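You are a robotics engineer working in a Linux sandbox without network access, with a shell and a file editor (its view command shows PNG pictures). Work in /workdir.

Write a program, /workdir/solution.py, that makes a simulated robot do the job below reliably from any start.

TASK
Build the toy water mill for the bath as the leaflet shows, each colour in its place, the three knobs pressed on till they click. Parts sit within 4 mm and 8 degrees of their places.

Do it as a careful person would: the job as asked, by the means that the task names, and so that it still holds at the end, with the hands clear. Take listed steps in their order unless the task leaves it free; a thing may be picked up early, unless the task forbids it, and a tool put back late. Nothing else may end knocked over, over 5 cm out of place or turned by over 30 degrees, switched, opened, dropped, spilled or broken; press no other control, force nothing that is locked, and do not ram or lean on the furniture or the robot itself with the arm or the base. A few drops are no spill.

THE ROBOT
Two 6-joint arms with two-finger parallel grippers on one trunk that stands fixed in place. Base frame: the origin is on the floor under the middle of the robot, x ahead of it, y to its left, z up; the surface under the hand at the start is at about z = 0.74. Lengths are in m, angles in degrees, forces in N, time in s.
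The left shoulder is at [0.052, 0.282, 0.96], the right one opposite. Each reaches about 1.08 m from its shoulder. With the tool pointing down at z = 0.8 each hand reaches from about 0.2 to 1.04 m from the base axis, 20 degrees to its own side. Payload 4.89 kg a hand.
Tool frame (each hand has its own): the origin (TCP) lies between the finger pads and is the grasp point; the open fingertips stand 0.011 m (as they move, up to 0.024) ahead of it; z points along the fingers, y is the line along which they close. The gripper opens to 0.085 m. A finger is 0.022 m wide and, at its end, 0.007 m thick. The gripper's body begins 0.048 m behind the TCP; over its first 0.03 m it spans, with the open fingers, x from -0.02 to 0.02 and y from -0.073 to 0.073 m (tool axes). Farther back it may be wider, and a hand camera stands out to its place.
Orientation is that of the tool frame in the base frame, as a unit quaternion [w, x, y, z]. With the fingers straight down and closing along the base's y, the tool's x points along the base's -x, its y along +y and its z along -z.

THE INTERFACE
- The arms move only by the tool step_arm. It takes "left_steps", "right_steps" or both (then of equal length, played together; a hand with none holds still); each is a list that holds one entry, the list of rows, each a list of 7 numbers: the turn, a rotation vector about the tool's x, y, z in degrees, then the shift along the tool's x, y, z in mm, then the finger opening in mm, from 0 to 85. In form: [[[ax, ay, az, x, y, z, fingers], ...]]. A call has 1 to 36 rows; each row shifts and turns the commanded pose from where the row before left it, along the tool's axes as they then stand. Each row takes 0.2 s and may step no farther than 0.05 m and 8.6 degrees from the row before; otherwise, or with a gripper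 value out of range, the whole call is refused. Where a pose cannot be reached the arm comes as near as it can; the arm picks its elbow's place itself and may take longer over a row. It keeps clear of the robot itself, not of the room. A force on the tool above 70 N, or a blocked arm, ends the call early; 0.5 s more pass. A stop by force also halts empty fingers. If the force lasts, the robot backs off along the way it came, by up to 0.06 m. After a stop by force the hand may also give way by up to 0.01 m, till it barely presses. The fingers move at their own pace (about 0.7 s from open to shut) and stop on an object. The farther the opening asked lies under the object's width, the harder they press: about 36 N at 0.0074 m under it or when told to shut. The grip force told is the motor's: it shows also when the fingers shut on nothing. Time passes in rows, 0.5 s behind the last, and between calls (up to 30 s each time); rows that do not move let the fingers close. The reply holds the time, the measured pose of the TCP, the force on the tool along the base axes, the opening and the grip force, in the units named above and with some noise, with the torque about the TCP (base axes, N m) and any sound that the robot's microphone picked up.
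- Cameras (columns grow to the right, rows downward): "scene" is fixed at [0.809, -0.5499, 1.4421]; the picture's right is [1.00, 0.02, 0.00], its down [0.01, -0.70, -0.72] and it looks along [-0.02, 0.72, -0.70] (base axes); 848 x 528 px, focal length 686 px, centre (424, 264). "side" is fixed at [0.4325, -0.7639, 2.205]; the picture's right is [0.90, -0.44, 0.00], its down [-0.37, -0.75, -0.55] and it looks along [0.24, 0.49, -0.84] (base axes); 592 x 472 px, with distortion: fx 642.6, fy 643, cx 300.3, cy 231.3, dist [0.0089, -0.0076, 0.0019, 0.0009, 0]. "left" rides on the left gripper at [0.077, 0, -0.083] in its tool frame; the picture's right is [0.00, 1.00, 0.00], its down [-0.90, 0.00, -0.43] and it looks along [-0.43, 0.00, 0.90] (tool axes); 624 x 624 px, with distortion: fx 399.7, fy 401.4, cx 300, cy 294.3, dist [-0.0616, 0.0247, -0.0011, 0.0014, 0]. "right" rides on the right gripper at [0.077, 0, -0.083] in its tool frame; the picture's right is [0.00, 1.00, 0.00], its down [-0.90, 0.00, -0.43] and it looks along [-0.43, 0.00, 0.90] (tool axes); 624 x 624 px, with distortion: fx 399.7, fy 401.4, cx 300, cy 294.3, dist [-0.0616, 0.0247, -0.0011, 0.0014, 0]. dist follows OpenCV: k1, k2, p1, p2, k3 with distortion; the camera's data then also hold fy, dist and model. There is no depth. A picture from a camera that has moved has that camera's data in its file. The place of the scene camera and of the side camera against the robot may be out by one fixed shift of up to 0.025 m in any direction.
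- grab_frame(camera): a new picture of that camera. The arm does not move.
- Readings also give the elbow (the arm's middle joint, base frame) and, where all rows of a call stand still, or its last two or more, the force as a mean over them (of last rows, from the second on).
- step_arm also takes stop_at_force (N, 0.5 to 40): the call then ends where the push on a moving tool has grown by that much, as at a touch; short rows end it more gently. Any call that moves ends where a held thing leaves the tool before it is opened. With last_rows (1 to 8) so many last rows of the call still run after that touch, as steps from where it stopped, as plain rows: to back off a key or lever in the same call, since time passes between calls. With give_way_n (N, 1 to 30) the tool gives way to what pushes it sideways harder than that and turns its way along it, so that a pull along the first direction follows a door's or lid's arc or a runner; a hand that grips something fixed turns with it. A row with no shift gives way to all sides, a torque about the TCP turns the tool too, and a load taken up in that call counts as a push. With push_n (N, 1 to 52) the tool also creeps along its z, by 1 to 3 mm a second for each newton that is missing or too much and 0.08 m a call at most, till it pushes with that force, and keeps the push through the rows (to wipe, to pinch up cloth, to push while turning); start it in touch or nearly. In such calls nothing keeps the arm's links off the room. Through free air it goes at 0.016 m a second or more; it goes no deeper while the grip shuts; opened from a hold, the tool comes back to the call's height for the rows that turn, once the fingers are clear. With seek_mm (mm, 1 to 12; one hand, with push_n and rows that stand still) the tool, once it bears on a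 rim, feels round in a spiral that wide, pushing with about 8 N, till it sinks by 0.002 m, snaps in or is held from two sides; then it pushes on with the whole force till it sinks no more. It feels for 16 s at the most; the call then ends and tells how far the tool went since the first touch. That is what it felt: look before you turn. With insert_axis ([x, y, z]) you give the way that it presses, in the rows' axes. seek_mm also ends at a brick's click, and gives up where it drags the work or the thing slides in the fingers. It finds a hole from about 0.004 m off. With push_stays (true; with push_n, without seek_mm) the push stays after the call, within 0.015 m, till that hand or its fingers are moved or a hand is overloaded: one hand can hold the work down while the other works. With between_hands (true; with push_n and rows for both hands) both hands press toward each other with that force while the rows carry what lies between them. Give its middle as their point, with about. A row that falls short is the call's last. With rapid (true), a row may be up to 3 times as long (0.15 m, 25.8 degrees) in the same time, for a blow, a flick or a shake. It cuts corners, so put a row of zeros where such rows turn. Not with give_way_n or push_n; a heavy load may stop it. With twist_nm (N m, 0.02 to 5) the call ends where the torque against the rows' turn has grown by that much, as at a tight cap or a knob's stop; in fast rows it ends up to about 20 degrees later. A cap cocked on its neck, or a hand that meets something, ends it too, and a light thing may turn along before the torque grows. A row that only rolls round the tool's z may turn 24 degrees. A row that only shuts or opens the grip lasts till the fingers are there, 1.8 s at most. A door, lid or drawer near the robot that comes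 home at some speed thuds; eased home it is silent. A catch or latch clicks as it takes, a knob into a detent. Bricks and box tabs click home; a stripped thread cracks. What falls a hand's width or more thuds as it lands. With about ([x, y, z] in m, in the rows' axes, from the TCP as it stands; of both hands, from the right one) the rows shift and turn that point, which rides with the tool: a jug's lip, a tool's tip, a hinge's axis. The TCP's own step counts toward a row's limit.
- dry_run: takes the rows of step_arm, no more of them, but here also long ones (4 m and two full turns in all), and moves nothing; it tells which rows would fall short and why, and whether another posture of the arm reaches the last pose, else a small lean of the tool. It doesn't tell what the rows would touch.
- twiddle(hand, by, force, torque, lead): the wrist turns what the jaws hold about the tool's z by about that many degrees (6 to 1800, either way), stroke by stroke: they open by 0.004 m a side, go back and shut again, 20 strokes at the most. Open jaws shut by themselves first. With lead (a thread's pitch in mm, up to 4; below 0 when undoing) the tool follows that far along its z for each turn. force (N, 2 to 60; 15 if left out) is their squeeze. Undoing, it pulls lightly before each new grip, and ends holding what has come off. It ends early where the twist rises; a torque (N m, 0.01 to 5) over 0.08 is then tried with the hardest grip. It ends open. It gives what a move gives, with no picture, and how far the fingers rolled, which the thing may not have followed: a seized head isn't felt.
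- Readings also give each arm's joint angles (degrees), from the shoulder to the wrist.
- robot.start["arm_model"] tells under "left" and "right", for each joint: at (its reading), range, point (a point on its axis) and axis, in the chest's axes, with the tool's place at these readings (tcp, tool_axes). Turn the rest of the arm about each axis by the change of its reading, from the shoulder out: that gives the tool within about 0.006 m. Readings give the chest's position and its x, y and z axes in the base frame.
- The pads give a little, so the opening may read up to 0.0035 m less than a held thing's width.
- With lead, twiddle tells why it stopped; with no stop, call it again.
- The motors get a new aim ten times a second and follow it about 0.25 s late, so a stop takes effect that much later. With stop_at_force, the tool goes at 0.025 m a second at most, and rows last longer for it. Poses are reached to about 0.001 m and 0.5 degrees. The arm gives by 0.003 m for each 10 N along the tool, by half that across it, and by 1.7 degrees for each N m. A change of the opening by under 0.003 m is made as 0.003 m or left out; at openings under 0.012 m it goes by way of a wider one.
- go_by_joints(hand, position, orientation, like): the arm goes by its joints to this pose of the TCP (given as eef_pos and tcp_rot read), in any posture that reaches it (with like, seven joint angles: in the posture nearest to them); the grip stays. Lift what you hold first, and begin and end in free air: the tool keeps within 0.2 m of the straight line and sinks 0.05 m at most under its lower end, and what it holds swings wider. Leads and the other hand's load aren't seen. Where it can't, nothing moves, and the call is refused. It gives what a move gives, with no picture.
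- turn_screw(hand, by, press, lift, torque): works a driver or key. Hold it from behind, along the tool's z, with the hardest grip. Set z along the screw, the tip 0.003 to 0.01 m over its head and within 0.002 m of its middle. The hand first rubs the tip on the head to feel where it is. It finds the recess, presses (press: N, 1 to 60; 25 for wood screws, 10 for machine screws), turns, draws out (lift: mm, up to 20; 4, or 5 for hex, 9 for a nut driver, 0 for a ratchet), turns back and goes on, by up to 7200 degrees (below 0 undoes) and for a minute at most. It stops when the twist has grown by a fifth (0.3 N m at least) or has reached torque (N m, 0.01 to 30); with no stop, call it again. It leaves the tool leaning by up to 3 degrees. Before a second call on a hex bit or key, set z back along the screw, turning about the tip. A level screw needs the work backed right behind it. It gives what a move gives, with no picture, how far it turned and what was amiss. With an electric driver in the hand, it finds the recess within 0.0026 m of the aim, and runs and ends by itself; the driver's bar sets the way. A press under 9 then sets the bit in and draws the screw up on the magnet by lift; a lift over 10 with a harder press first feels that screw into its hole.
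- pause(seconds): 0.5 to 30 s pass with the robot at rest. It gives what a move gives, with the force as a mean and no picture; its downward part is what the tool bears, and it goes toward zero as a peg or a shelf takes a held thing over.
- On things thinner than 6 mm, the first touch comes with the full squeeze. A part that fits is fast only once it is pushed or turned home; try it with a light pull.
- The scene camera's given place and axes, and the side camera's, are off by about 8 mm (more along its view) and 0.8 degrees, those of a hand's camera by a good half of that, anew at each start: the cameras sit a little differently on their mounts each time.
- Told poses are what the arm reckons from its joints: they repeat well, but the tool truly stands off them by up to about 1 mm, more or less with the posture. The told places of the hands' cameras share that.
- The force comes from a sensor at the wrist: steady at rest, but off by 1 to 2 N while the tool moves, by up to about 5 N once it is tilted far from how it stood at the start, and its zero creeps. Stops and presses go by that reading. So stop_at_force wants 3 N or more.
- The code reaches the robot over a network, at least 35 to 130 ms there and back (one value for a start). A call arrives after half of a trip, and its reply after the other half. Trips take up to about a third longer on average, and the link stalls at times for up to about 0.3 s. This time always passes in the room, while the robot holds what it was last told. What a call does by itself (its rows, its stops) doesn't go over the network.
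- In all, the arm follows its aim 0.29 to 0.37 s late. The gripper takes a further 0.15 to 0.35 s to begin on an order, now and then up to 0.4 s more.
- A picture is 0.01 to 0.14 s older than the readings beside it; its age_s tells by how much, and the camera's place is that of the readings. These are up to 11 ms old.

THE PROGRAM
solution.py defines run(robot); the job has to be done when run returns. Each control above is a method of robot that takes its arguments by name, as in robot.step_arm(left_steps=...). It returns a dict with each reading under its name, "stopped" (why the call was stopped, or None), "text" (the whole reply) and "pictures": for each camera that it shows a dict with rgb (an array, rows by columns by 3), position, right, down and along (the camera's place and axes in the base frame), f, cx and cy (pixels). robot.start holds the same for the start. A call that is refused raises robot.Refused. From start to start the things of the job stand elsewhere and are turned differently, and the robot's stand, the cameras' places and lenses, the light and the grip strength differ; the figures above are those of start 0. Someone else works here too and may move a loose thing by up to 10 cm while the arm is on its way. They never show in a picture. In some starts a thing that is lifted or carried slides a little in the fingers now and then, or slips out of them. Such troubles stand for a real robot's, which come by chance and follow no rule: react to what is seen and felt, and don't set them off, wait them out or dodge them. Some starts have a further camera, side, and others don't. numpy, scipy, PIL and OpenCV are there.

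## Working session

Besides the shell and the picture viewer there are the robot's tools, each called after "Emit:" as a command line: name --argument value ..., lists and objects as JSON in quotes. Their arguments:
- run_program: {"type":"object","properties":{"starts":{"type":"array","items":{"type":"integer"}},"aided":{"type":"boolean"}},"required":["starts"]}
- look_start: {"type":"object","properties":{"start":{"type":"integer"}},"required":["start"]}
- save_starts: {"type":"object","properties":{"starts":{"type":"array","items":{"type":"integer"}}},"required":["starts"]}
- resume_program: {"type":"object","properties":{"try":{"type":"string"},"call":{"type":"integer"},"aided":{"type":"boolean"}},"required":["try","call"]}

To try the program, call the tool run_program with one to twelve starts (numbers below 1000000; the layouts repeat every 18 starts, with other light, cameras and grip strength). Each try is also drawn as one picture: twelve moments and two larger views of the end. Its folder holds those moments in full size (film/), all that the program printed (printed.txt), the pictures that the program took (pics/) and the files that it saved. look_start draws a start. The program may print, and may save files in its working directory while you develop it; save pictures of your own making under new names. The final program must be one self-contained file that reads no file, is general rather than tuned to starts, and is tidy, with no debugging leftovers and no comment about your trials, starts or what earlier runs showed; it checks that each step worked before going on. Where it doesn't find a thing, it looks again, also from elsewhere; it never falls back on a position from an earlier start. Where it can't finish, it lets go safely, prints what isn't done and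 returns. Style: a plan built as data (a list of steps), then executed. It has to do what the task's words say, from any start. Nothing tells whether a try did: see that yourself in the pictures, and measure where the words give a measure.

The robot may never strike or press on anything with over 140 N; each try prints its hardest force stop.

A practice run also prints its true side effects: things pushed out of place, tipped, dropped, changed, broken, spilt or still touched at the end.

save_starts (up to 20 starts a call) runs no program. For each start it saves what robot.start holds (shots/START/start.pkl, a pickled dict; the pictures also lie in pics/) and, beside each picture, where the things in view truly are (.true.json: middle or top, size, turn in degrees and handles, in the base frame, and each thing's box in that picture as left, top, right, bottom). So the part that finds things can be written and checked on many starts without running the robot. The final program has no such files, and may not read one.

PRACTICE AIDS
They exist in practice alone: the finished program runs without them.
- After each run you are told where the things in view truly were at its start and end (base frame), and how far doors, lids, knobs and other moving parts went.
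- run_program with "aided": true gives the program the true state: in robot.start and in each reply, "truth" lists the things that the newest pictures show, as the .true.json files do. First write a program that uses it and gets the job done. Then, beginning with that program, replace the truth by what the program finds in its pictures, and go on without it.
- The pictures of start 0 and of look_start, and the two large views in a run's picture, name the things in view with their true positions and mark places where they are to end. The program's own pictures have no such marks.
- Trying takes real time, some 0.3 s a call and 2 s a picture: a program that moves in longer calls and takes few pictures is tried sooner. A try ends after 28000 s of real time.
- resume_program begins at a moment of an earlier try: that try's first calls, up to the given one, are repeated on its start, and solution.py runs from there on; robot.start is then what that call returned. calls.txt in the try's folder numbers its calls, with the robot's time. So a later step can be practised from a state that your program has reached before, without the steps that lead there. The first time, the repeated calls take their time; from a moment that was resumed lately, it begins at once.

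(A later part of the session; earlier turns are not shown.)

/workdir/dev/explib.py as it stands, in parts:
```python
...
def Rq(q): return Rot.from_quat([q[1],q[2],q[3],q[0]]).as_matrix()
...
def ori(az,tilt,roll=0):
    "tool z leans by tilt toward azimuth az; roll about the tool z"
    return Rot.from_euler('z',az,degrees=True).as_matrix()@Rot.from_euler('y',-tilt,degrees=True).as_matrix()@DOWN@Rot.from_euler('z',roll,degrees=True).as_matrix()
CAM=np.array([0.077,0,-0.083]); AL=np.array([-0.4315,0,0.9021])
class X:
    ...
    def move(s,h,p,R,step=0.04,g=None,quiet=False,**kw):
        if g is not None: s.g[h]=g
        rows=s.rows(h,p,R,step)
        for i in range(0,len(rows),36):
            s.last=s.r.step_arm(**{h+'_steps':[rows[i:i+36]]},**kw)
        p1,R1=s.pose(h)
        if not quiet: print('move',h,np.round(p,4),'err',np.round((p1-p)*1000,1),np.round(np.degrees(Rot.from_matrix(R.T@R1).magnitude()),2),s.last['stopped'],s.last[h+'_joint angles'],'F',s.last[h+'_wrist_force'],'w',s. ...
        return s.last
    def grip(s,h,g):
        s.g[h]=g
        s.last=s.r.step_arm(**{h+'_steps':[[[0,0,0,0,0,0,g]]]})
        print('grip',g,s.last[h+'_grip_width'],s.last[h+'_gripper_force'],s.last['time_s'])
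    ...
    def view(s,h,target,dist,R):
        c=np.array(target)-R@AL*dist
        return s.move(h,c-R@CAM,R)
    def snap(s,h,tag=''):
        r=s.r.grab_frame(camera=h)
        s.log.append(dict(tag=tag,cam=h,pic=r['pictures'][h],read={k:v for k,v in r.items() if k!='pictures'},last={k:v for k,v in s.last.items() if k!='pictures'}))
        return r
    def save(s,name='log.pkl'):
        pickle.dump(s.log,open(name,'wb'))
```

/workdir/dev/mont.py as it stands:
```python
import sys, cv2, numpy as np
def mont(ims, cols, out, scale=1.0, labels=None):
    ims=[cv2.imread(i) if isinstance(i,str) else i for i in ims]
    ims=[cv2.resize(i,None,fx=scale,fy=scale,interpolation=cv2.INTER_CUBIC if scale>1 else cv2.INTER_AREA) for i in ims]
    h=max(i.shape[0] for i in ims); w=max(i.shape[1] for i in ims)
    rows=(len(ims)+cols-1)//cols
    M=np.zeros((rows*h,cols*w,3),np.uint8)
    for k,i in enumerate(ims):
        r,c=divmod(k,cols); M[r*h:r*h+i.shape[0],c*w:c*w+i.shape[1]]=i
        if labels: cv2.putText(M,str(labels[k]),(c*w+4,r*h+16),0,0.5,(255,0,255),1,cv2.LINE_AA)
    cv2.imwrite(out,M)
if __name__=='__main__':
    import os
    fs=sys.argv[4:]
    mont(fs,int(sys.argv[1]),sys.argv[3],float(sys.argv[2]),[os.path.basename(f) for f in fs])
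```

View /workdir/view/a.png

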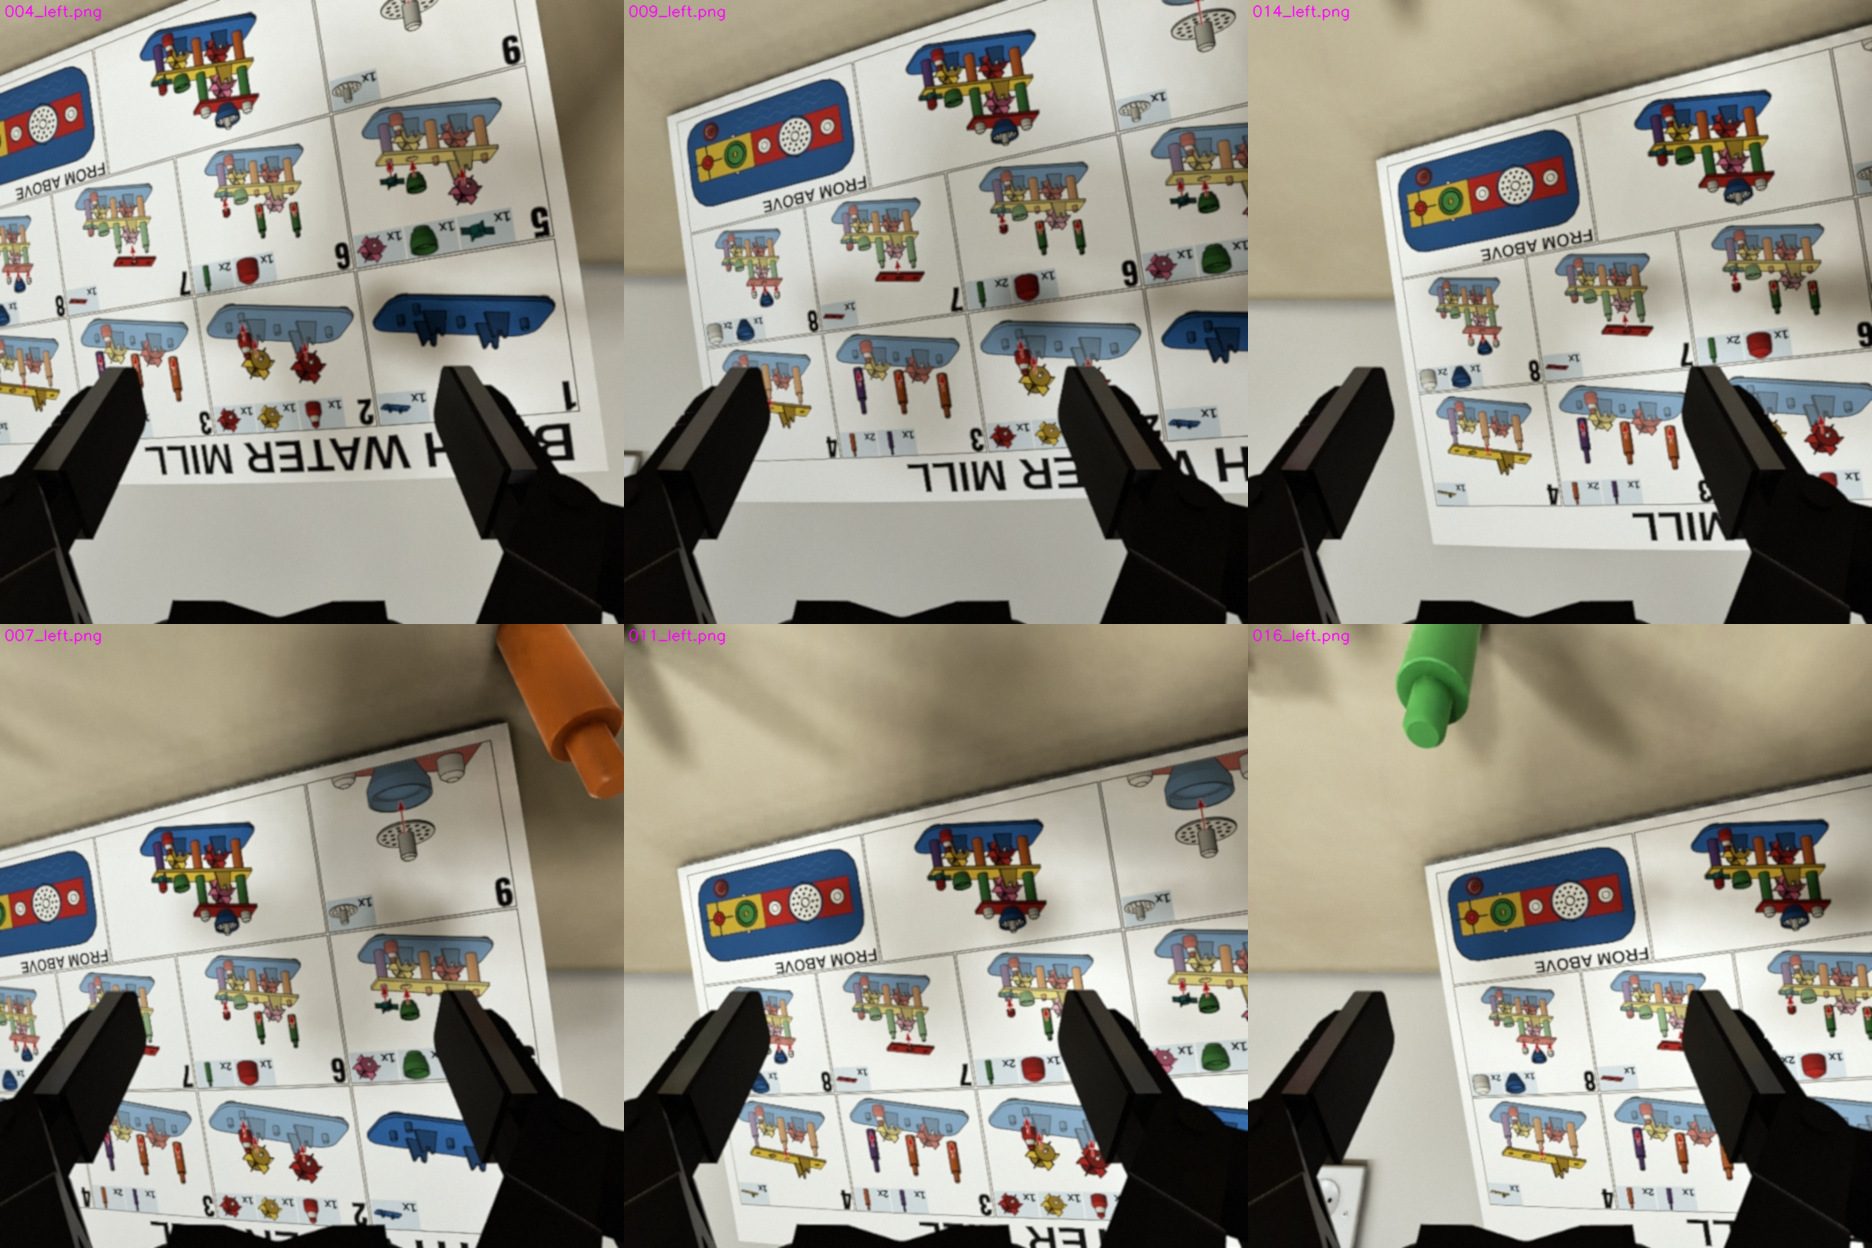

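View /workdir/view/b.png

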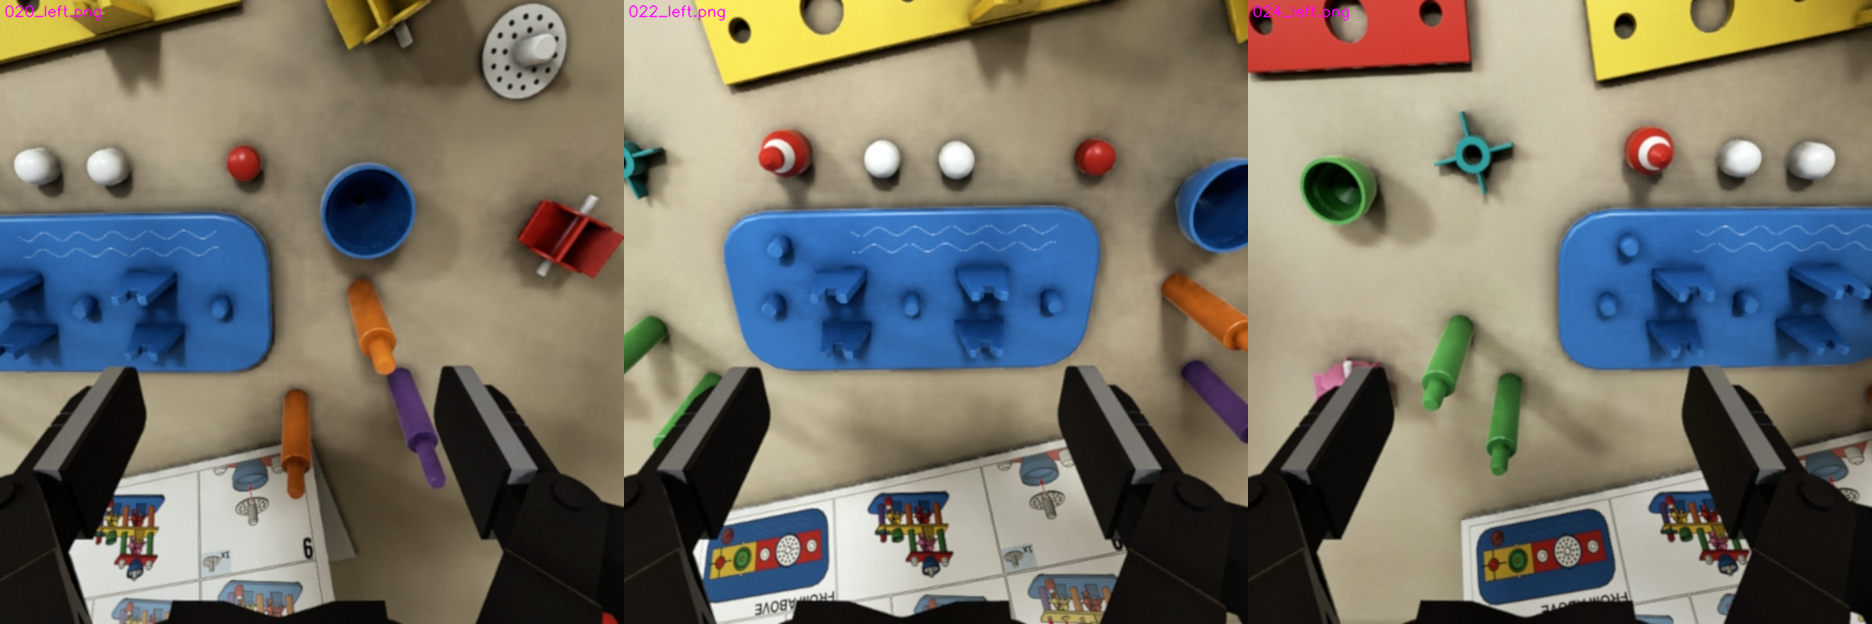

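```bash
cd /workdir; python3 -c "
import cv2, sys
sys.path.insert(0,'dev')
from mont import mont
P='runs/002_start0/pics/'
def c(f,x0,y0,x1,y1): return cv2.rotate(cv2.imread(P+f)[y0:y1,x0:x1],cv2.ROTATE_180)
mont([c('004_left.png',190,265,390,435),c('014_left.png',290,340,490,510),c('004_left.png',340,90,540,260),c('004_left.png',170,130,370,300),c('016_left.png',180,200,380,370),c('011_left.png',260,160,460,330)],3,'view/a.png',2.8)
"
```

```text
(no output)
```

View /workdir/view/a.png

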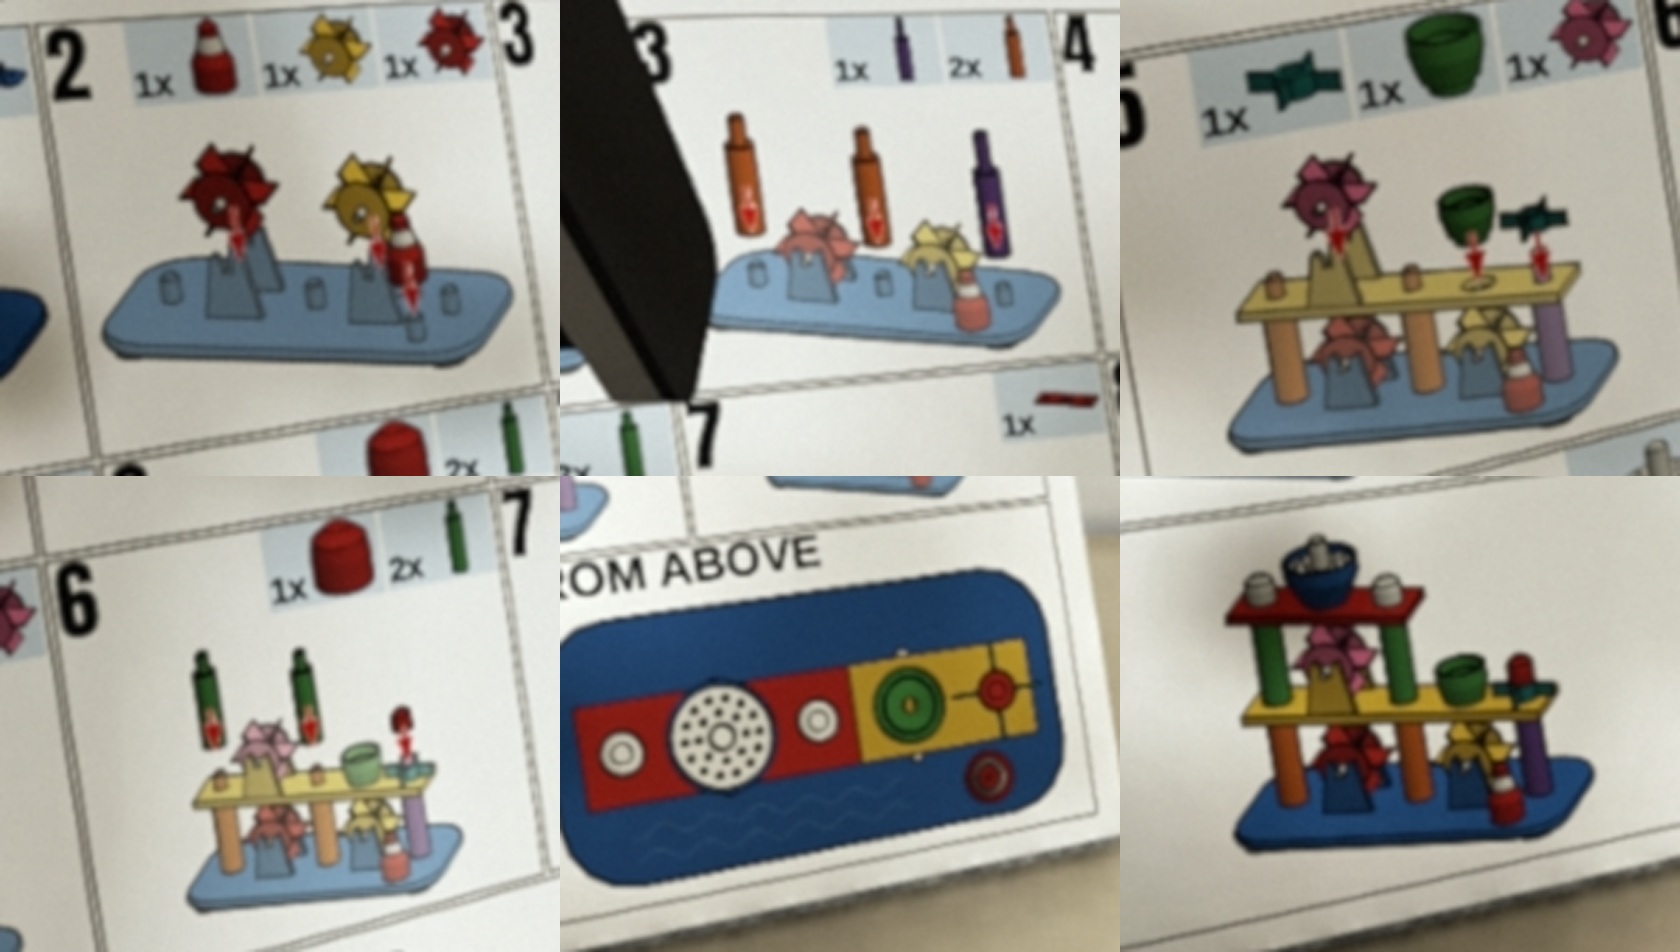

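```bash
cd /workdir
cat > dev/kin.py <<'EOF'
import numpy as np, pickle
from scipy.spatial.transform import Rotation as Rot
from explib import ori, Rq
def rv(w): return Rot.from_rotvec(w).as_matrix()
class Kin:
    def __init__(s,start,h):
        m=start['arm_model'][h]; s.idx=[0,1,3,4,5,6]
        c=np.array(start['chest position'])
        s.at=np.array(m['at'])[s.idx]; s.rng=np.array(m['range'])[s.idx]
        s.pt=np.array(m['point'])[s.idx]+c; s.ax=np.array(m['axis'])[s.idx]; s.ax/=np.linalg.norm(s.ax,axis=1)[:,None]
        s.p=np.array(m['tcp'])+c; s.R=np.array(m['tool_axes']).T
    def fk(s,q):
        R=np.eye(3);t=np.zeros(3);P=[];A=[]
        for i in range(6):
            P.append(R@s.pt[i]+t);A.append(R@s.ax[i])
            Q=rv(s.ax[i]*np.radians(q[i]-s.at[i]))
            t=t+R@(s.pt[i]-Q@s.pt[i]);R=R@Q
        return R@s.p+t,R@s.R,np.array(P),np.array(A)
    def ik(s,p,R,q):
        q=np.array(q,float)
        for it in range(100):
            p1,R1,P,A=s.fk(q)
            e=np.r_[p-p1,0.3*Rot.from_matrix(R@R1.T).as_rotvec()]
            if np.linalg.norm(e)<1e-5: return q
            J=np.vstack([np.cross(A,p1-P).T,0.3*A.T])
            d=np.degrees(np.linalg.solve(J.T@J+1e-5*np.eye(6),J.T@e))
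            q+=d*min(1,15/np.abs(d).max())
            q[2]=max(q[2],2)
        return None
if __name__=='__main__':
    st=pickle.load(open('../shots/0/start.pkl','rb'))
    K={h:Kin(st,h) for h in ('left','right')}
    np.set_printoptions(precision=1,suppress=True,linewidth=200)
    def el(h,p,az,tilt):
        q=K[h].ik(np.array(p),ori(az,tilt),[15,45,60,110,90,15]); return '  -' if q is None else '%3d'%q[2]
    print(K['left'].fk([19.7,70.3,27.4,131.3,101.5,16.1])[0]*1000)
    for h in K:
      for name,p in dict(purple=[0.935,0.045,0.83],mid=[0.92,0.15,0.84],short=[0.92,0.2,0.92],knob=[0.92,0.15,0.94],pinkplace=[0.92,0.2,0.88],green=[0.996,0.0,0.81],pink=[0.985,-0.15,0.77],orange=[1.026,0.28,0.81]).items():
        print(h,name,' | '.join('az%d: '%az+' '.join(el(h,p,az,t) for t in (0,15,25,35,45)) for az in ((0,-25,-60,-90) if h=='left' else (0,25,60,90))))
EOF
cd dev; python3 kin.py
```

```text
[975.4   1.3 908.5]
left purple az0:   -  28  43  52  58 | az-25:   -  31  46  56  62 | az-60:   -  24  39  49  55 | az-90:   -   -  13  24  29
left mid az0:  22  50  60  68  73 | az-25:  22  51  62  70  75 | az-60:  22  45  54  61  66 | az-90:  22  33  38  41  44
left short az0:  20  50  61  70  76 | az-25:  20  50  62  71  77 | az-60:  20  44  53  61  67 | az-90:  20  30  35  38  41
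left knob az0:   -  43  56  65  71 | az-25:   -  44  57  67  74 | az-60:   -  37  49  58  64 | az-90:   -  21  28  34  38
left pinkplace az0:  27  53  63  71  76 | az-25:  27  53  64  72  78 | az-60:  27  47  56  63  68 | az-90:  27  34  38  41  43
left green az0:   -   -   -  17  29 | az-25:   -   -   -  26  37 | az-60:   -   -   -   4  24 | az-90:   -   -   -   -   -
left pink az0:   -   -   -   -   - | az-25:   -   -   -   -   - | az-60:   -   -   -   -   - | az-90:   -   -   -   -   -
left orange az0:   -  15  37  48  54 | az-25:   -  13  36  47  53 | az-60:   -   -  15  29  36 | az-90:   -   -   -   -   -
right purple az0:   -   -  22  36  43 | az25:   -   -  29  43  50 | az60:   -   -  21  36  44 | az90:   -   -   -   -   7
right mid az0:   -   -   -   -  16 | az25:   -   -   -  21  33 | az60:   -   -   -  12  28 | az90:   -   -   -   -   -
right short az0:   -   -   -   -   - | az25:   -   -   -   -   9 | az60:   -   -   -   -   - | az90:   -   -   -   -   -
right knob az0:   -   -   -   -  11 | az25:   -   -   -  12  31 | az60:   -   -   -   -  25 | az90:   -   -   -   -   -
right pinkplace az0:   -   -   -   -   - | az25:   -   -   -   -  12 | az60:   -   -   -   -   - | az90:   -   -   -   -   -
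right green az0:   -   -   -  17  29 | az25:   -   -   -  26  37 | az60:   -   -   -   4  24 | az90:   -   -   -   -   -
right pink az0:   -  25  41  50  55 | az25:   -  26  42  52  57 | az60:   -  13  31  41  46 | az90:   -   -   -   -   -
right orange az0:   -   -   -   -   - | az25:   -   -   -   -   - | az60:   -   -   -   -   - | az90:   -   -   -   -   -
```

```bash
cd /workdir; cat dev/explib.py > solution.py; cat >> solution.py <<'EOF'
def run(robot):
    x=X(robot)
    T={}
    for t in robot.start['truth']: T.setdefault(t['name'],[]).append(np.array(t['centre']))
    b=T['water mill base'][0]
    # fingers against the bare table
    x.move('left',[0.75,0.68,0.9],ori(0,0))
    x.move('right',[0.75,-0.38,0.9],ori(0,0))
    for g in (85,70,55,40,25,14,0,85):
        for h in ('left','right'):
            x.grip(h,g); x.last=robot.pause(seconds=0.5); x.snap(h,'fingers')
    x.move('right',[0.55,-0.4,1.05],ori(0,0))
    x.move('left',[0.75,0.3,1.0],ori(0,0))
    def v(t,d,R,tag,h='left'):
        x.view(h,t,d,R); x.last=robot.pause(seconds=0.5); x.snap(h,tag)
    for az,tilt in ((0,0),(0,25),(-45,0),(-90,0),(-135,0),(-90,-20),(-45,20),(0,-20),(45,0),(90,0),(135,0),(90,-20),(45,20)):
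        for dy in (0.06,-0.06):
            R=ori(az,tilt)
            look=R@AL
            d=0.13+ (0.88-0.76)/(-look[2])
            v(b+[0,dy,-0.008],d,R,'base')
    x.save()
EOF
```

```text
(no output)
```

Emit:
run_program --starts '[0]' --aided true

```text
start 0: the program ran to its end; ended at 127 s after 130 calls; force stops 0; side effects: none; picture: runs/003_start0/film.png
truly, at the start (base frame, m): water mill base middle [0.853, 0.146, 0.768], turned -90.0 degrees; orange mill pillar middle [0.851, 0.35, 0.789], turned -66.0 degrees; green mill pillar middle [0.94, -0.03, 0.786], turned -74.0 degrees; orange mill pillar middle [0.953, 0.3, 0.789], turned -78.0 degrees; green mill pillar middle [0.884, -0.067, 0.786], turned -88.0 degrees; purple mill pillar middle [0.932, 0.388, 0.794], turned -98.0 degrees; red paddle wheel middle [0.799, 0.481, 0.766], turned -112.0 degrees; yellow paddle wheel middle [0.665, 0.347, 0.766], turned -59.0 degrees; pink paddle wheel middle [0.93, -0.156, 0.766], turned -97.0 degrees; long mill bridge middle [0.664, 0.147, 0.765], turned -79.0 degrees; short mill bridge middle [0.675, -0.113, 0.744], turned -89.0 degrees; mill spinner middle [0.752, -0.044, 0.747], turned -77.0 degrees; small mill funnel middle [0.769, -0.127, 0.758], turned -69.0 degrees; large mill funnel middle [0.78, 0.344, 0.762], turned -96.0 degrees; mill sieve middle [0.691, 0.439, 0.753], turned -93.0 degrees; toy buoy middle [0.75, 0.068, 0.763], turned -80.0 degrees
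truly, at the end (base frame, m): water mill base middle [0.853, 0.146, 0.768], turned -90.0 degrees; orange mill pillar middle [0.851, 0.35, 0.789], turned -66.0 degrees; green mill pillar middle [0.94, -0.03, 0.786], turned -74.0 degrees; orange mill pillar middle [0.953, 0.3, 0.789], turned -78.0 degrees; green mill pillar middle [0.884, -0.067, 0.786], turned -88.0 degrees; purple mill pillar middle [0.932, 0.388, 0.794], turned -98.0 degrees; red paddle wheel middle [0.799, 0.481, 0.766], turned -112.0 degrees; yellow paddle wheel middle [0.665, 0.347, 0.766], turned -59.0 degrees; pink paddle wheel middle [0.93, -0.156, 0.766], turned -97.0 degrees; long mill bridge middle [0.664, 0.147, 0.765], turned -79.0 degrees; short mill bridge middle [0.675, -0.113, 0.744], turned -89.0 degrees; mill spinner middle [0.752, -0.044, 0.747], turned -77.0 degrees; small mill funnel middle [0.769, -0.127, 0.758], turned -69.0 degrees; large mill funnel middle [0.78, 0.344, 0.762], turned -96.0 degrees; mill sieve middle [0.691, 0.439, 0.753], turned -93.0 degrees; toy buoy middle [0.75, 0.068, 0.763], turned -80.0 degrees
6] 0.26 None [3.7, 53.5, 0.0, 44.6, 98.0, 89.8, -131.3] F [-0.4, 0.2, 0.1] w 0.0853 t 72.8
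move left [0.8788 0.1118 0.9143] err [ 0.5 -0.1 -0.4] 0.51 None [11.9, 61.2, 0.0, 30.1, 91.5, 90.4, -123.1] F [-0.4, -0.2, 0.6] w 0.0853 t 75.2
move left [0.853  0.1863 0.9051] err [0.  0.6 0.8] 0.24 None [12.6, 56.6, 0.0, 41.2, 93.1, 109.3, -76.6] F [0.0, -0.1, 0.0] w 0.0853 t 78.4
move left [0.853  0.0663 0.9051] err [-0.9 -0.2 -0.8] 0.26 None [20.4, 76.2, 0.0, 1.5, 70.4, 108.9, -68.6] F [0.2, 0.3, 0.4] w 0.0853 t 81.1
move left [0.7721 0.2869 0.9194] err [-0.1 -1.7  0.6] 0.27 None [-5.1, 29.9, 0.0, 91.6, 134.8, 74.8, -48.3] F [-0.1, -0.1, 0.2] w 0.0853 t 85.5
move left [0.7721 0.1669 0.9194] err [-0.3  0.5 -0.1] 0.4 None [5.2, 33.2, 0.0, 86.6, 135.1, 77.4, -38.0] F [0.5, 0.3, 0.2] w 0.0853 t 88.7
move left [0.8727 0.206  0.9051] err [-10.2  -2.9   0.9] 5.93 None [5.3, 72.6, 0.0, 5.8, 62.4, 88.1, 0.7] F [-0.3, -0.2, 0.8] w 0.0853 t 92.2
move left [0.8727 0.086  0.9051] err [-11.  111.6   0.8] 6.01 None [5.6, 72.9, 0.0, 5.2, 62.2, 88.0, 1.0] F [-0.6, 0.6, 0.3] w 0.0853 t 94.2
move left [0.8272 0.1802 0.9143] err [-0.1  0.2  0.2] 0.6 None [7.8, 47.3, 0.0, 56.2, 103.3, 90.1, 53.3] F [0.1, 0.2, 0.3] w 0.0853 t 97.5
move left [0.8272 0.0602 0.9143] err [-0.1 -0.7 -0.1] 0.26 None [16.1, 55.1, 0.0, 41.7, 96.6, 90.1, 61.1] F [-0.2, 0.4, 0.4] w 0.0853 t 100.0
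move left [0.853  0.1695 0.9143] err [ 0.3 -1.1 -0.7] 0.23 None [8.3, 51.9, 0.0, 47.9, 99.9, 90.0, 98.1] F [0.1, -0.3, 0.0] w 0.0853 t 103.9
move left [0.853  0.0495 0.9143] err [0.  1.2 0.3] 0.3 None [16.1, 61.1, 0.0, 30.3, 91.6, 90.0, 106.4] F [0.0, 0.0, 0.4] w 0.0853 t 107.1
move left [0.8788 0.1802 0.9143] err [-0.2 -0.6  0.1] 0.26 None [7.3, 56.3, 0.0, 39.4, 95.4, 90.0, 142.3] F [-0.2, 0.2, 0.3] w 0.0853 t 110.9
move left [0.8788 0.0602 0.9143] err [ 0.4  0.3 -0.9] 0.26 None [15.1, 68.7, 0.0, 15.2, 83.7, 90.1, 150.1] F [-0.2, 0.7, 0.3] w 0.0853 t 113.3
move left [0.853  0.2257 0.9051] err [-0.2 -0.3  0.8] 0.43 None [-1.6, 47.4, 0.0, 59.6, 106.8, 69.9, 88.4] F [-0.1, -0.2, 0.3] w 0.0853 t 116.4
move left [0.853  0.1057 0.9051] err [-0.4  1.6 -0.3] 0.41 None [6.8, 52.0, 0.0, 51.8, 105.9, 70.1, 97.0] F [-0.2, 0.2, 0.3] w 0.0853 t 119.9
move left [0.7721 0.1251 0.9194] err [-0.2 -0.4  0. ] 0.36 None [18.1, 40.0, 0.0, 73.3, 122.5, 108.0, 62.0] F [0.6, 0.0, 0.1] w 0.0853 t 123.2
move left [0.7721 0.0051 0.9194] err [-0.2 -0.2 -0.5] 0.21 None [26.4, 48.7, 0.0, 56.9, 112.1, 109.2, 70.2] F [0.8, 0.0, 0.1] w 0.0853 t 125.6
```

```bash
cd /workdir; grep grip runs/003_start0/printed.txt | head -16 | tr '\n' ';'; python3 -c "
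import pickle,cv2,sys
sys.path.insert(0,'dev')
from mont import mont
L=pickle.load(open('runs/003_start0/log.pkl','rb'))
F=[l for l in L if l['tag']=='fingers']
import numpy as np
def g(l): return (255*(l['pic']['rgb'][200:,:,::-1]/255.)**0.6).astype(np.uint8)
mont([g(F[i]) for i in (0,1,4,8,10,12)],3,'view/a.png',1.0)
B=[l for l in L if l['tag']=='base']
mont([B[i]['pic']['rgb'][:,:,::-1].copy() for i in (0,2,6,10,19,22)],3,'view/b.png',1.0)
"
```

```text
grip 85 0.0853 0.1 6.2;grip 85 0.0853 0.0 8.2;grip 70 0.0705 0.2 10.5;grip 70 0.0705 0.0 12.9;grip 55 0.0553 0.1 15.4;grip 55 0.0553 0.0 17.9;grip 40 0.0405 0.2 20.4;grip 40 0.0405 0.1 22.8;grip 25 0.0253 0.1 25.1;grip 25 0.0253 0.1 27.5;grip 14 0.0145 0.0 29.7;grip 14 0.0145 0.0 32.0;grip 0 0.0 26.5 34.4;grip 0 0.0 27.0 36.8;grip 85 0.0853 0.0 39.7;grip 85 0.0853 0.1 42.6;
```

View /workdir/view/a.png

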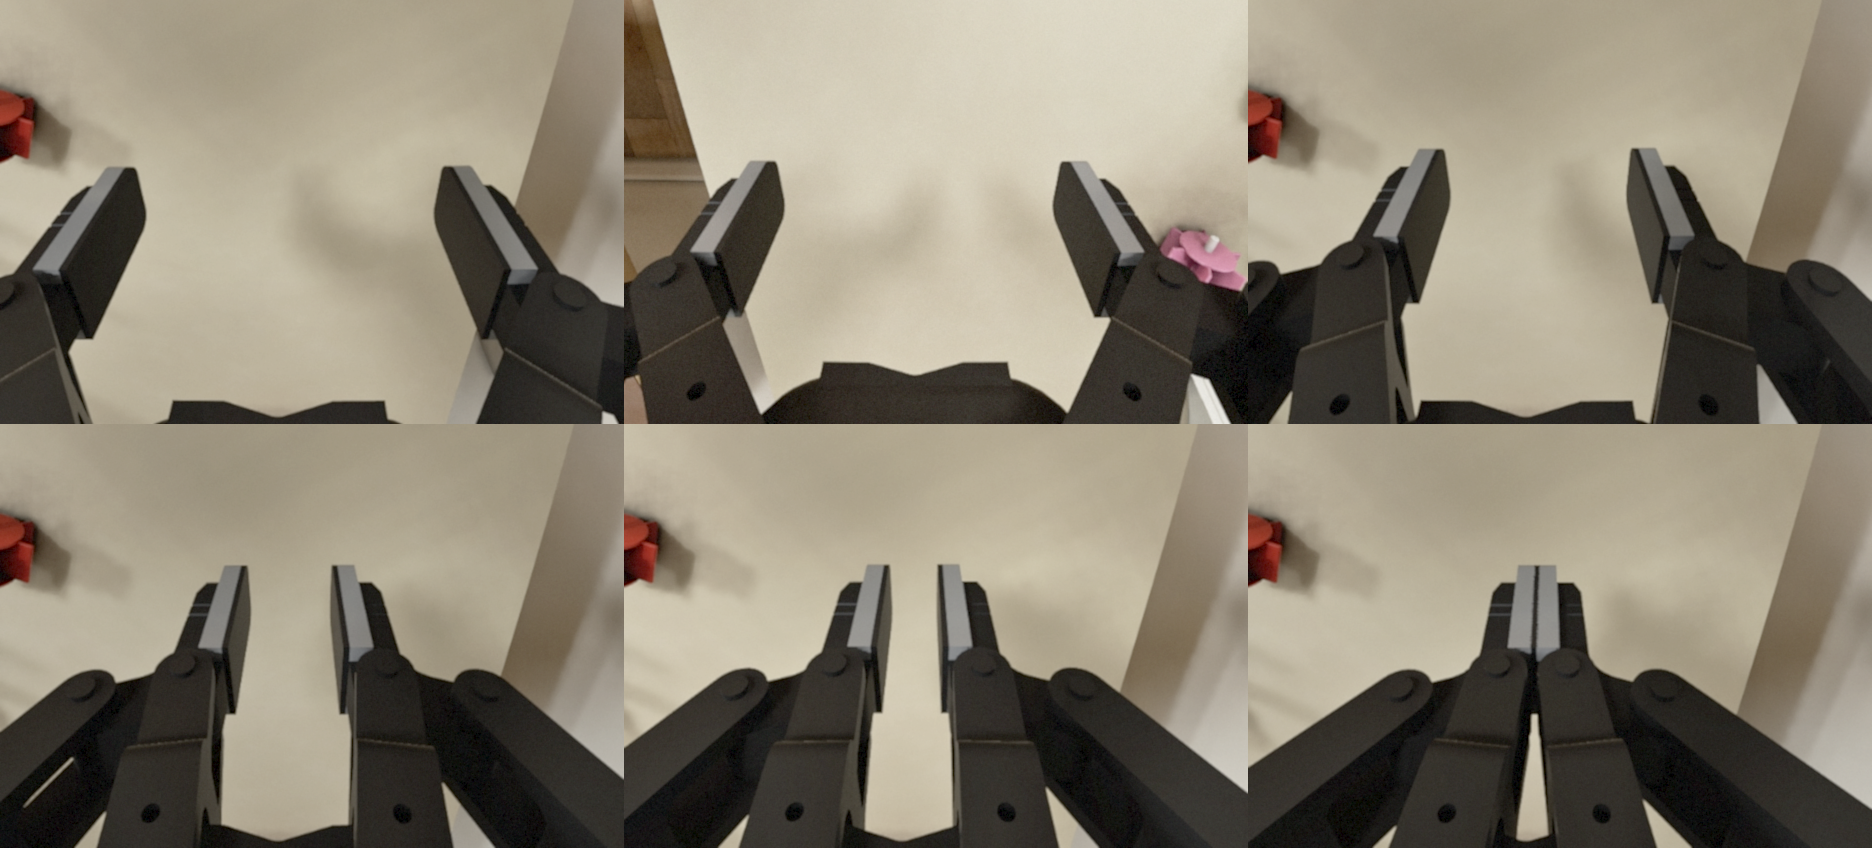

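View /workdir/view/b.png

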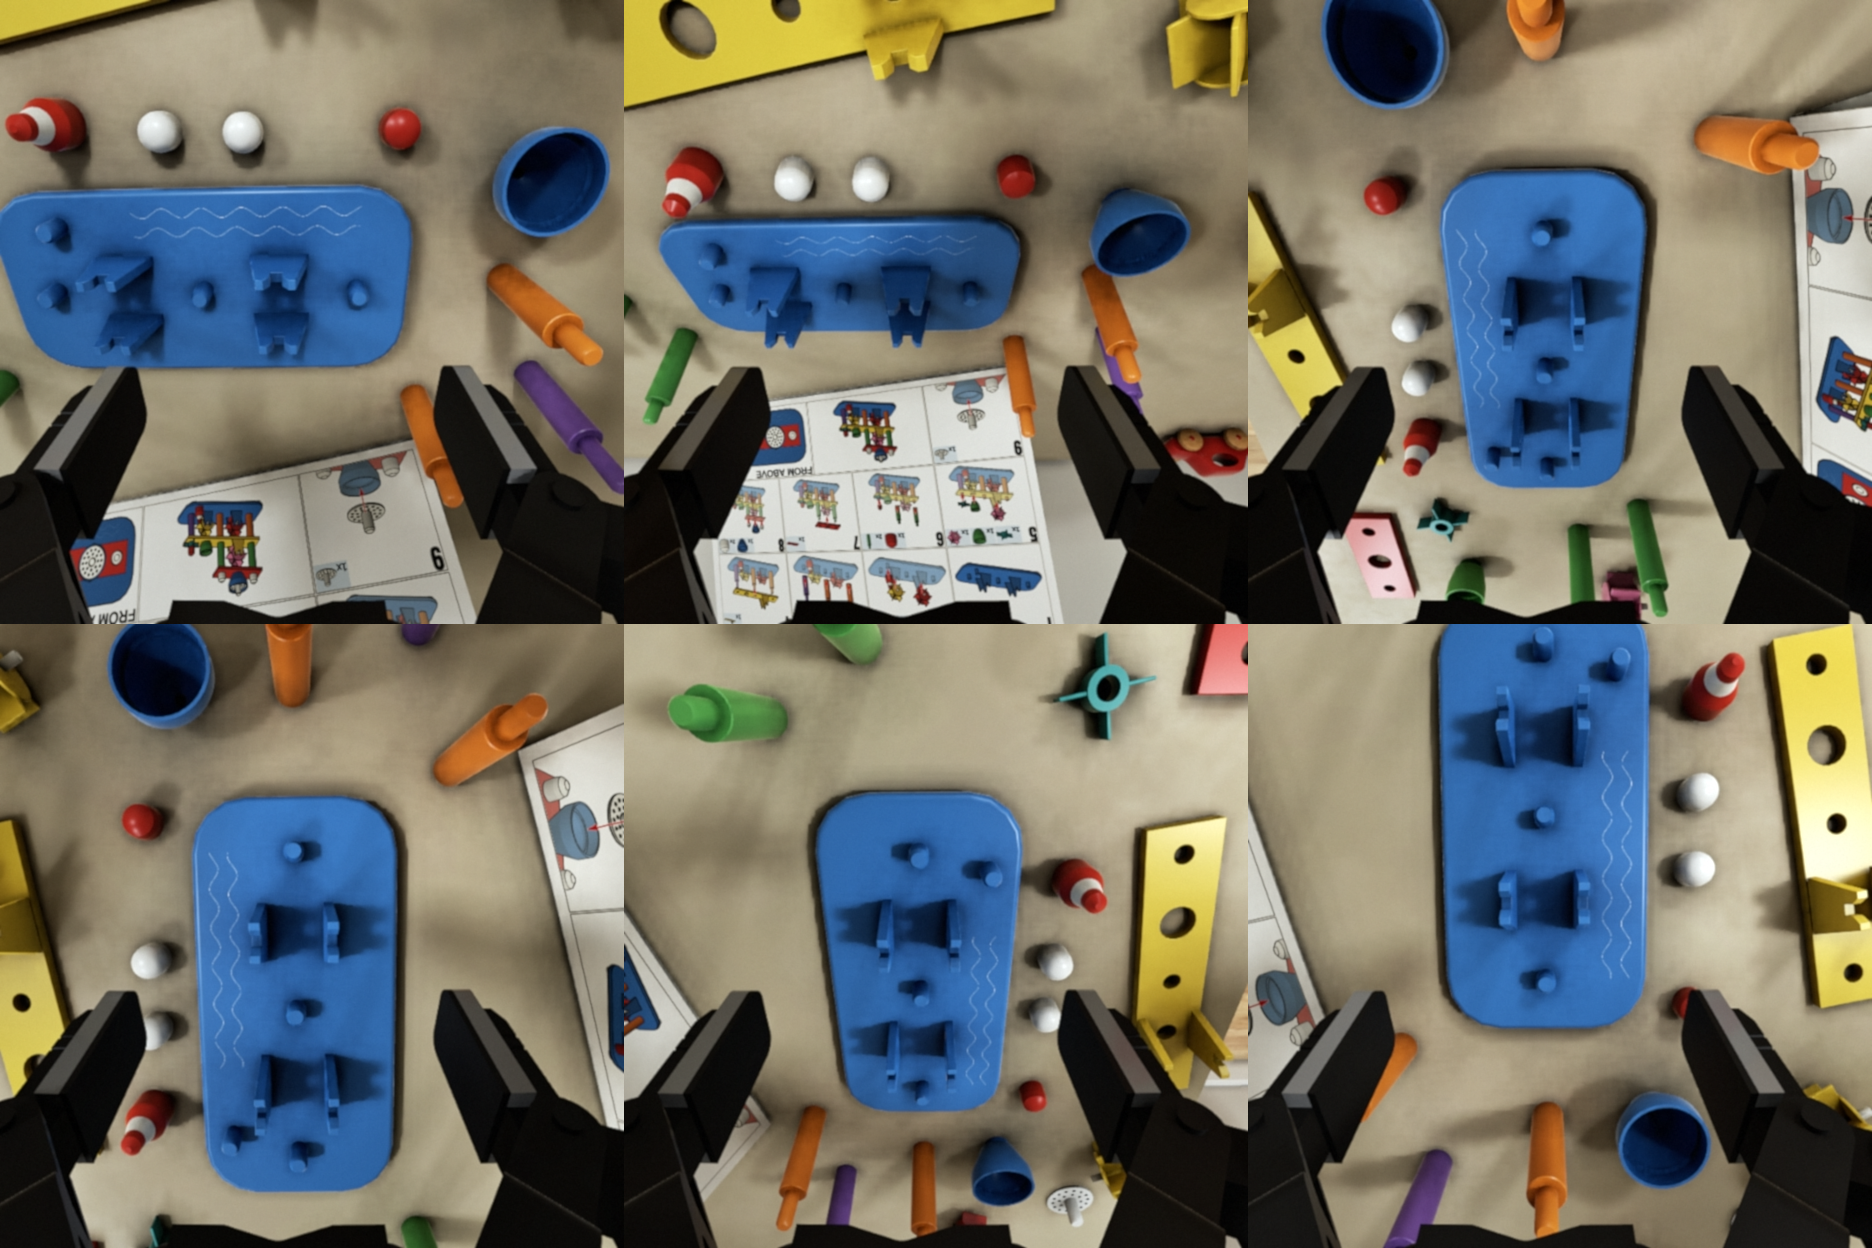

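```bash
cd /workdir/dev; python3 - <<'EOF'
from kin import *
from explib import *
st=pickle.load(open('../shots/0/start.pkl','rb'))
K={h:Kin(st,h) for h in ('left','right')}
np.set_printoptions(precision=2,suppress=True,linewidth=200)
for P in ([0.6,0.05,1.15],[0.55,0.05,1.15],[0.58,0.1,1.12]):
  for az in (45,60):
    P=np.array(P)
    Rr=ori(az,115); c=P-Rr@AL*0.16; pr=c-Rr@CAM
    qr=K['right'].ik(pr,Rr,[30,20,100,250,90,0])
    Rl=ori(az-180,25); pl=P-Rl[:,2]*0.04
    ql=K['left'].ik(pl,Rl,[30,30,60,110,90,-100])
    print(P,az,pr,qr,ql)
EOF
```

```text
[0.6  0.05 1.15] 45 [0.56 0.01 1.13] [ 20.72  40.36 110.99 268.44  68.12  10.79] [  13.34   27.35   49.08   62.69   68.91 -124.22]
[0.6  0.05 1.15] 60 [ 0.57 -0.    1.13] [ 12.84  42.11 104.93 271.48  48.35  24.49] [  12.21   21.67   58.81   72.38   66.27 -109.49]
[0.55 0.05 1.15] 45 [0.51 0.01 1.13] [ 23.42  37.71 117.8  272.14  70.53   9.48] [  14.4    19.84   60.03   66.52   68.67 -123.12]
[0.55 0.05 1.15] 60 [ 0.52 -0.    1.13] [ 14.45  38.87 112.87 275.4   49.69  23.3 ] [  13.23   14.72   68.25   75.32   66.13 -108.39]
[0.58 0.1  1.12] 45 [0.54 0.06 1.1 ] [ 27.94  45.43 107.57 269.    74.58   7.39] [   9.39   20.48   63.12   68.41   69.9  -128.31]
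[0.58 0.1  1.12] 60 [0.55 0.05 1.1 ] [ 19.71  46.47 103.42 271.34  54.13  19.7 ] [   8.01   15.62   70.93   76.66   66.93 -114.01]
```

```bash
cd /workdir/dev; cat > ba.py <<'EOF'
import pickle,cv2,numpy as np,sys
from scipy.spatial.transform import Rotation as Rot
from scipy.optimize import least_squares
from scipy.sparse import lil_matrix
from explib import *
L=[l for l in pickle.load(open('../runs/003_start0/log.pkl','rb')) if l['tag']=='base']
np.set_printoptions(precision=3,suppress=True,linewidth=200)
# told camera in tool frame
for l in L[:26:4]:
    p=np.array(l['last']['left_eef_pos']);R=Rq(l['last']['left_tcp_rot']);c=l['pic']
    C=np.array([c['right'],c['down'],c['along']]).T
    print(R.T@(c['position']-p)*1000,np.degrees(Rot.from_matrix(R.T@C).as_euler('zxy')), c['age_s'])
st=pickle.load(open('../shots/0/start.pkl','rb'))
for i in range(6):
  st=pickle.load(open(f'../shots/{i}/start.pkl','rb'))
  for h in ('left','right'):
    m=st['arm_model'][h]; p=np.array(st[h+'_eef_pos']);R=np.array(m['tool_axes']).T;c=st['pictures'][h]
    C=np.array([c['right'],c['down'],c['along']]).T
    print(i,h,R.T@(c['position']-p)*1000,(Rot.from_matrix(R.T@C).as_euler('zxy',degrees=True)),c['f'],c['fy'],c['cx'],c['cy'],c['dist'], (np.array(m['tcp'])+st['chest position']-p)*1000)
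EOF
python3 ba.py
```

```text
[ 76.2   0.1 -83.3] [ 90.021   0.055 -25.594] 0.091
[ 76.656   0.456 -83.518] [ 90.039   0.015 -25.573] 0.091
[ 77.693   0.489 -83.447] [ 90.129  -0.013 -25.385] 0.093
[ 76.352   0.704 -83.107] [ 90.125   0.137 -25.536] 0.082
[ 76.257  -0.24  -83.579] [ 89.983   0.085 -25.476] 0.089
[ 77.538  -0.747 -83.33 ] [ 90.041   0.076 -25.425] 0.093
[ 76.127  -0.626 -83.067] [ 89.917   0.037 -25.517] 0.083
0 left [ 75.85    0.108 -83.246] [ 90.046   0.063 -25.549] 399.7 401.4 300.0 294.3 [-0.062  0.025 -0.001  0.001  0.   ] [-0.1  0.1  0.1]
0 right [ 76.916  -0.408 -82.185] [ 90.052   0.038 -25.562] 399.7 401.4 300.0 294.3 [-0.062  0.025 -0.001  0.001  0.   ] [-0.1  0.1  0. ]
1 left [ 76.6  -0.5 -83.3] [ 89.987  -0.051 -25.491] 399.7 401.4 300.0 294.3 [-0.062  0.025 -0.001  0.001  0.   ] [0.2 0.  0.1]
1 right [ 76.767  -0.286 -82.731] [ 89.974  -0.065 -25.502] 399.7 401.4 300.0 294.3 [-0.062  0.025 -0.001  0.001  0.   ] [ 0.4 -0.1  0.1]
2 left [ 77.825   0.184 -83.477] [ 89.928   0.093 -25.55 ] 399.7 401.4 300.0 294.3 [-0.062  0.025 -0.001  0.001  0.   ] [ 0.  -0.3 -0.2]
2 right [ 76.51    0.208 -82.084] [ 89.933   0.09  -25.539] 399.7 401.4 300.0 294.3 [-0.062  0.025 -0.001  0.001  0.   ] [ 0.2 -0.2 -0.3]
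3 left [ 76.55   -0.722 -83.554] [ 90.074  -0.022 -25.546] 399.7 401.4 300.0 294.3 [-0.062  0.025 -0.001  0.001  0.   ] [ 0.  -0.1  0.2]
3 right [ 77.125  -0.116 -82.577] [ 90.069  -0.018 -25.524] 399.7 401.4 300.0 294.3 [-0.062  0.025 -0.001  0.001  0.   ] [-0.1  0.   0.1]
4 left [ 76.408   0.7   -83.592] [ 89.982  -0.053 -25.461] 399.7 401.4 300.0 294.3 [-0.062  0.025 -0.001  0.001  0.   ] [0.  0.  0.1]
4 right [ 76.584  -0.1   -82.315] [ 89.983  -0.046 -25.449] 399.7 401.4 300.0 294.3 [-0.062  0.025 -0.001  0.001  0.   ] [ 0.1  0.1 -0.1]
5 left [ 77.233   0.374 -83.362] [ 89.95   -0.064 -25.481] 399.7 401.4 300.0 294.3 [-0.062  0.025 -0.001  0.001  0.   ] [-0.1  0.1 -0.1]
5 right [ 76.692   0.064 -82.308] [ 89.949  -0.043 -25.475] 399.7 401.4 300.0 294.3 [-0.062  0.025 -0.001  0.001  0.   ] [-0.2  0.1 -0.2]
```

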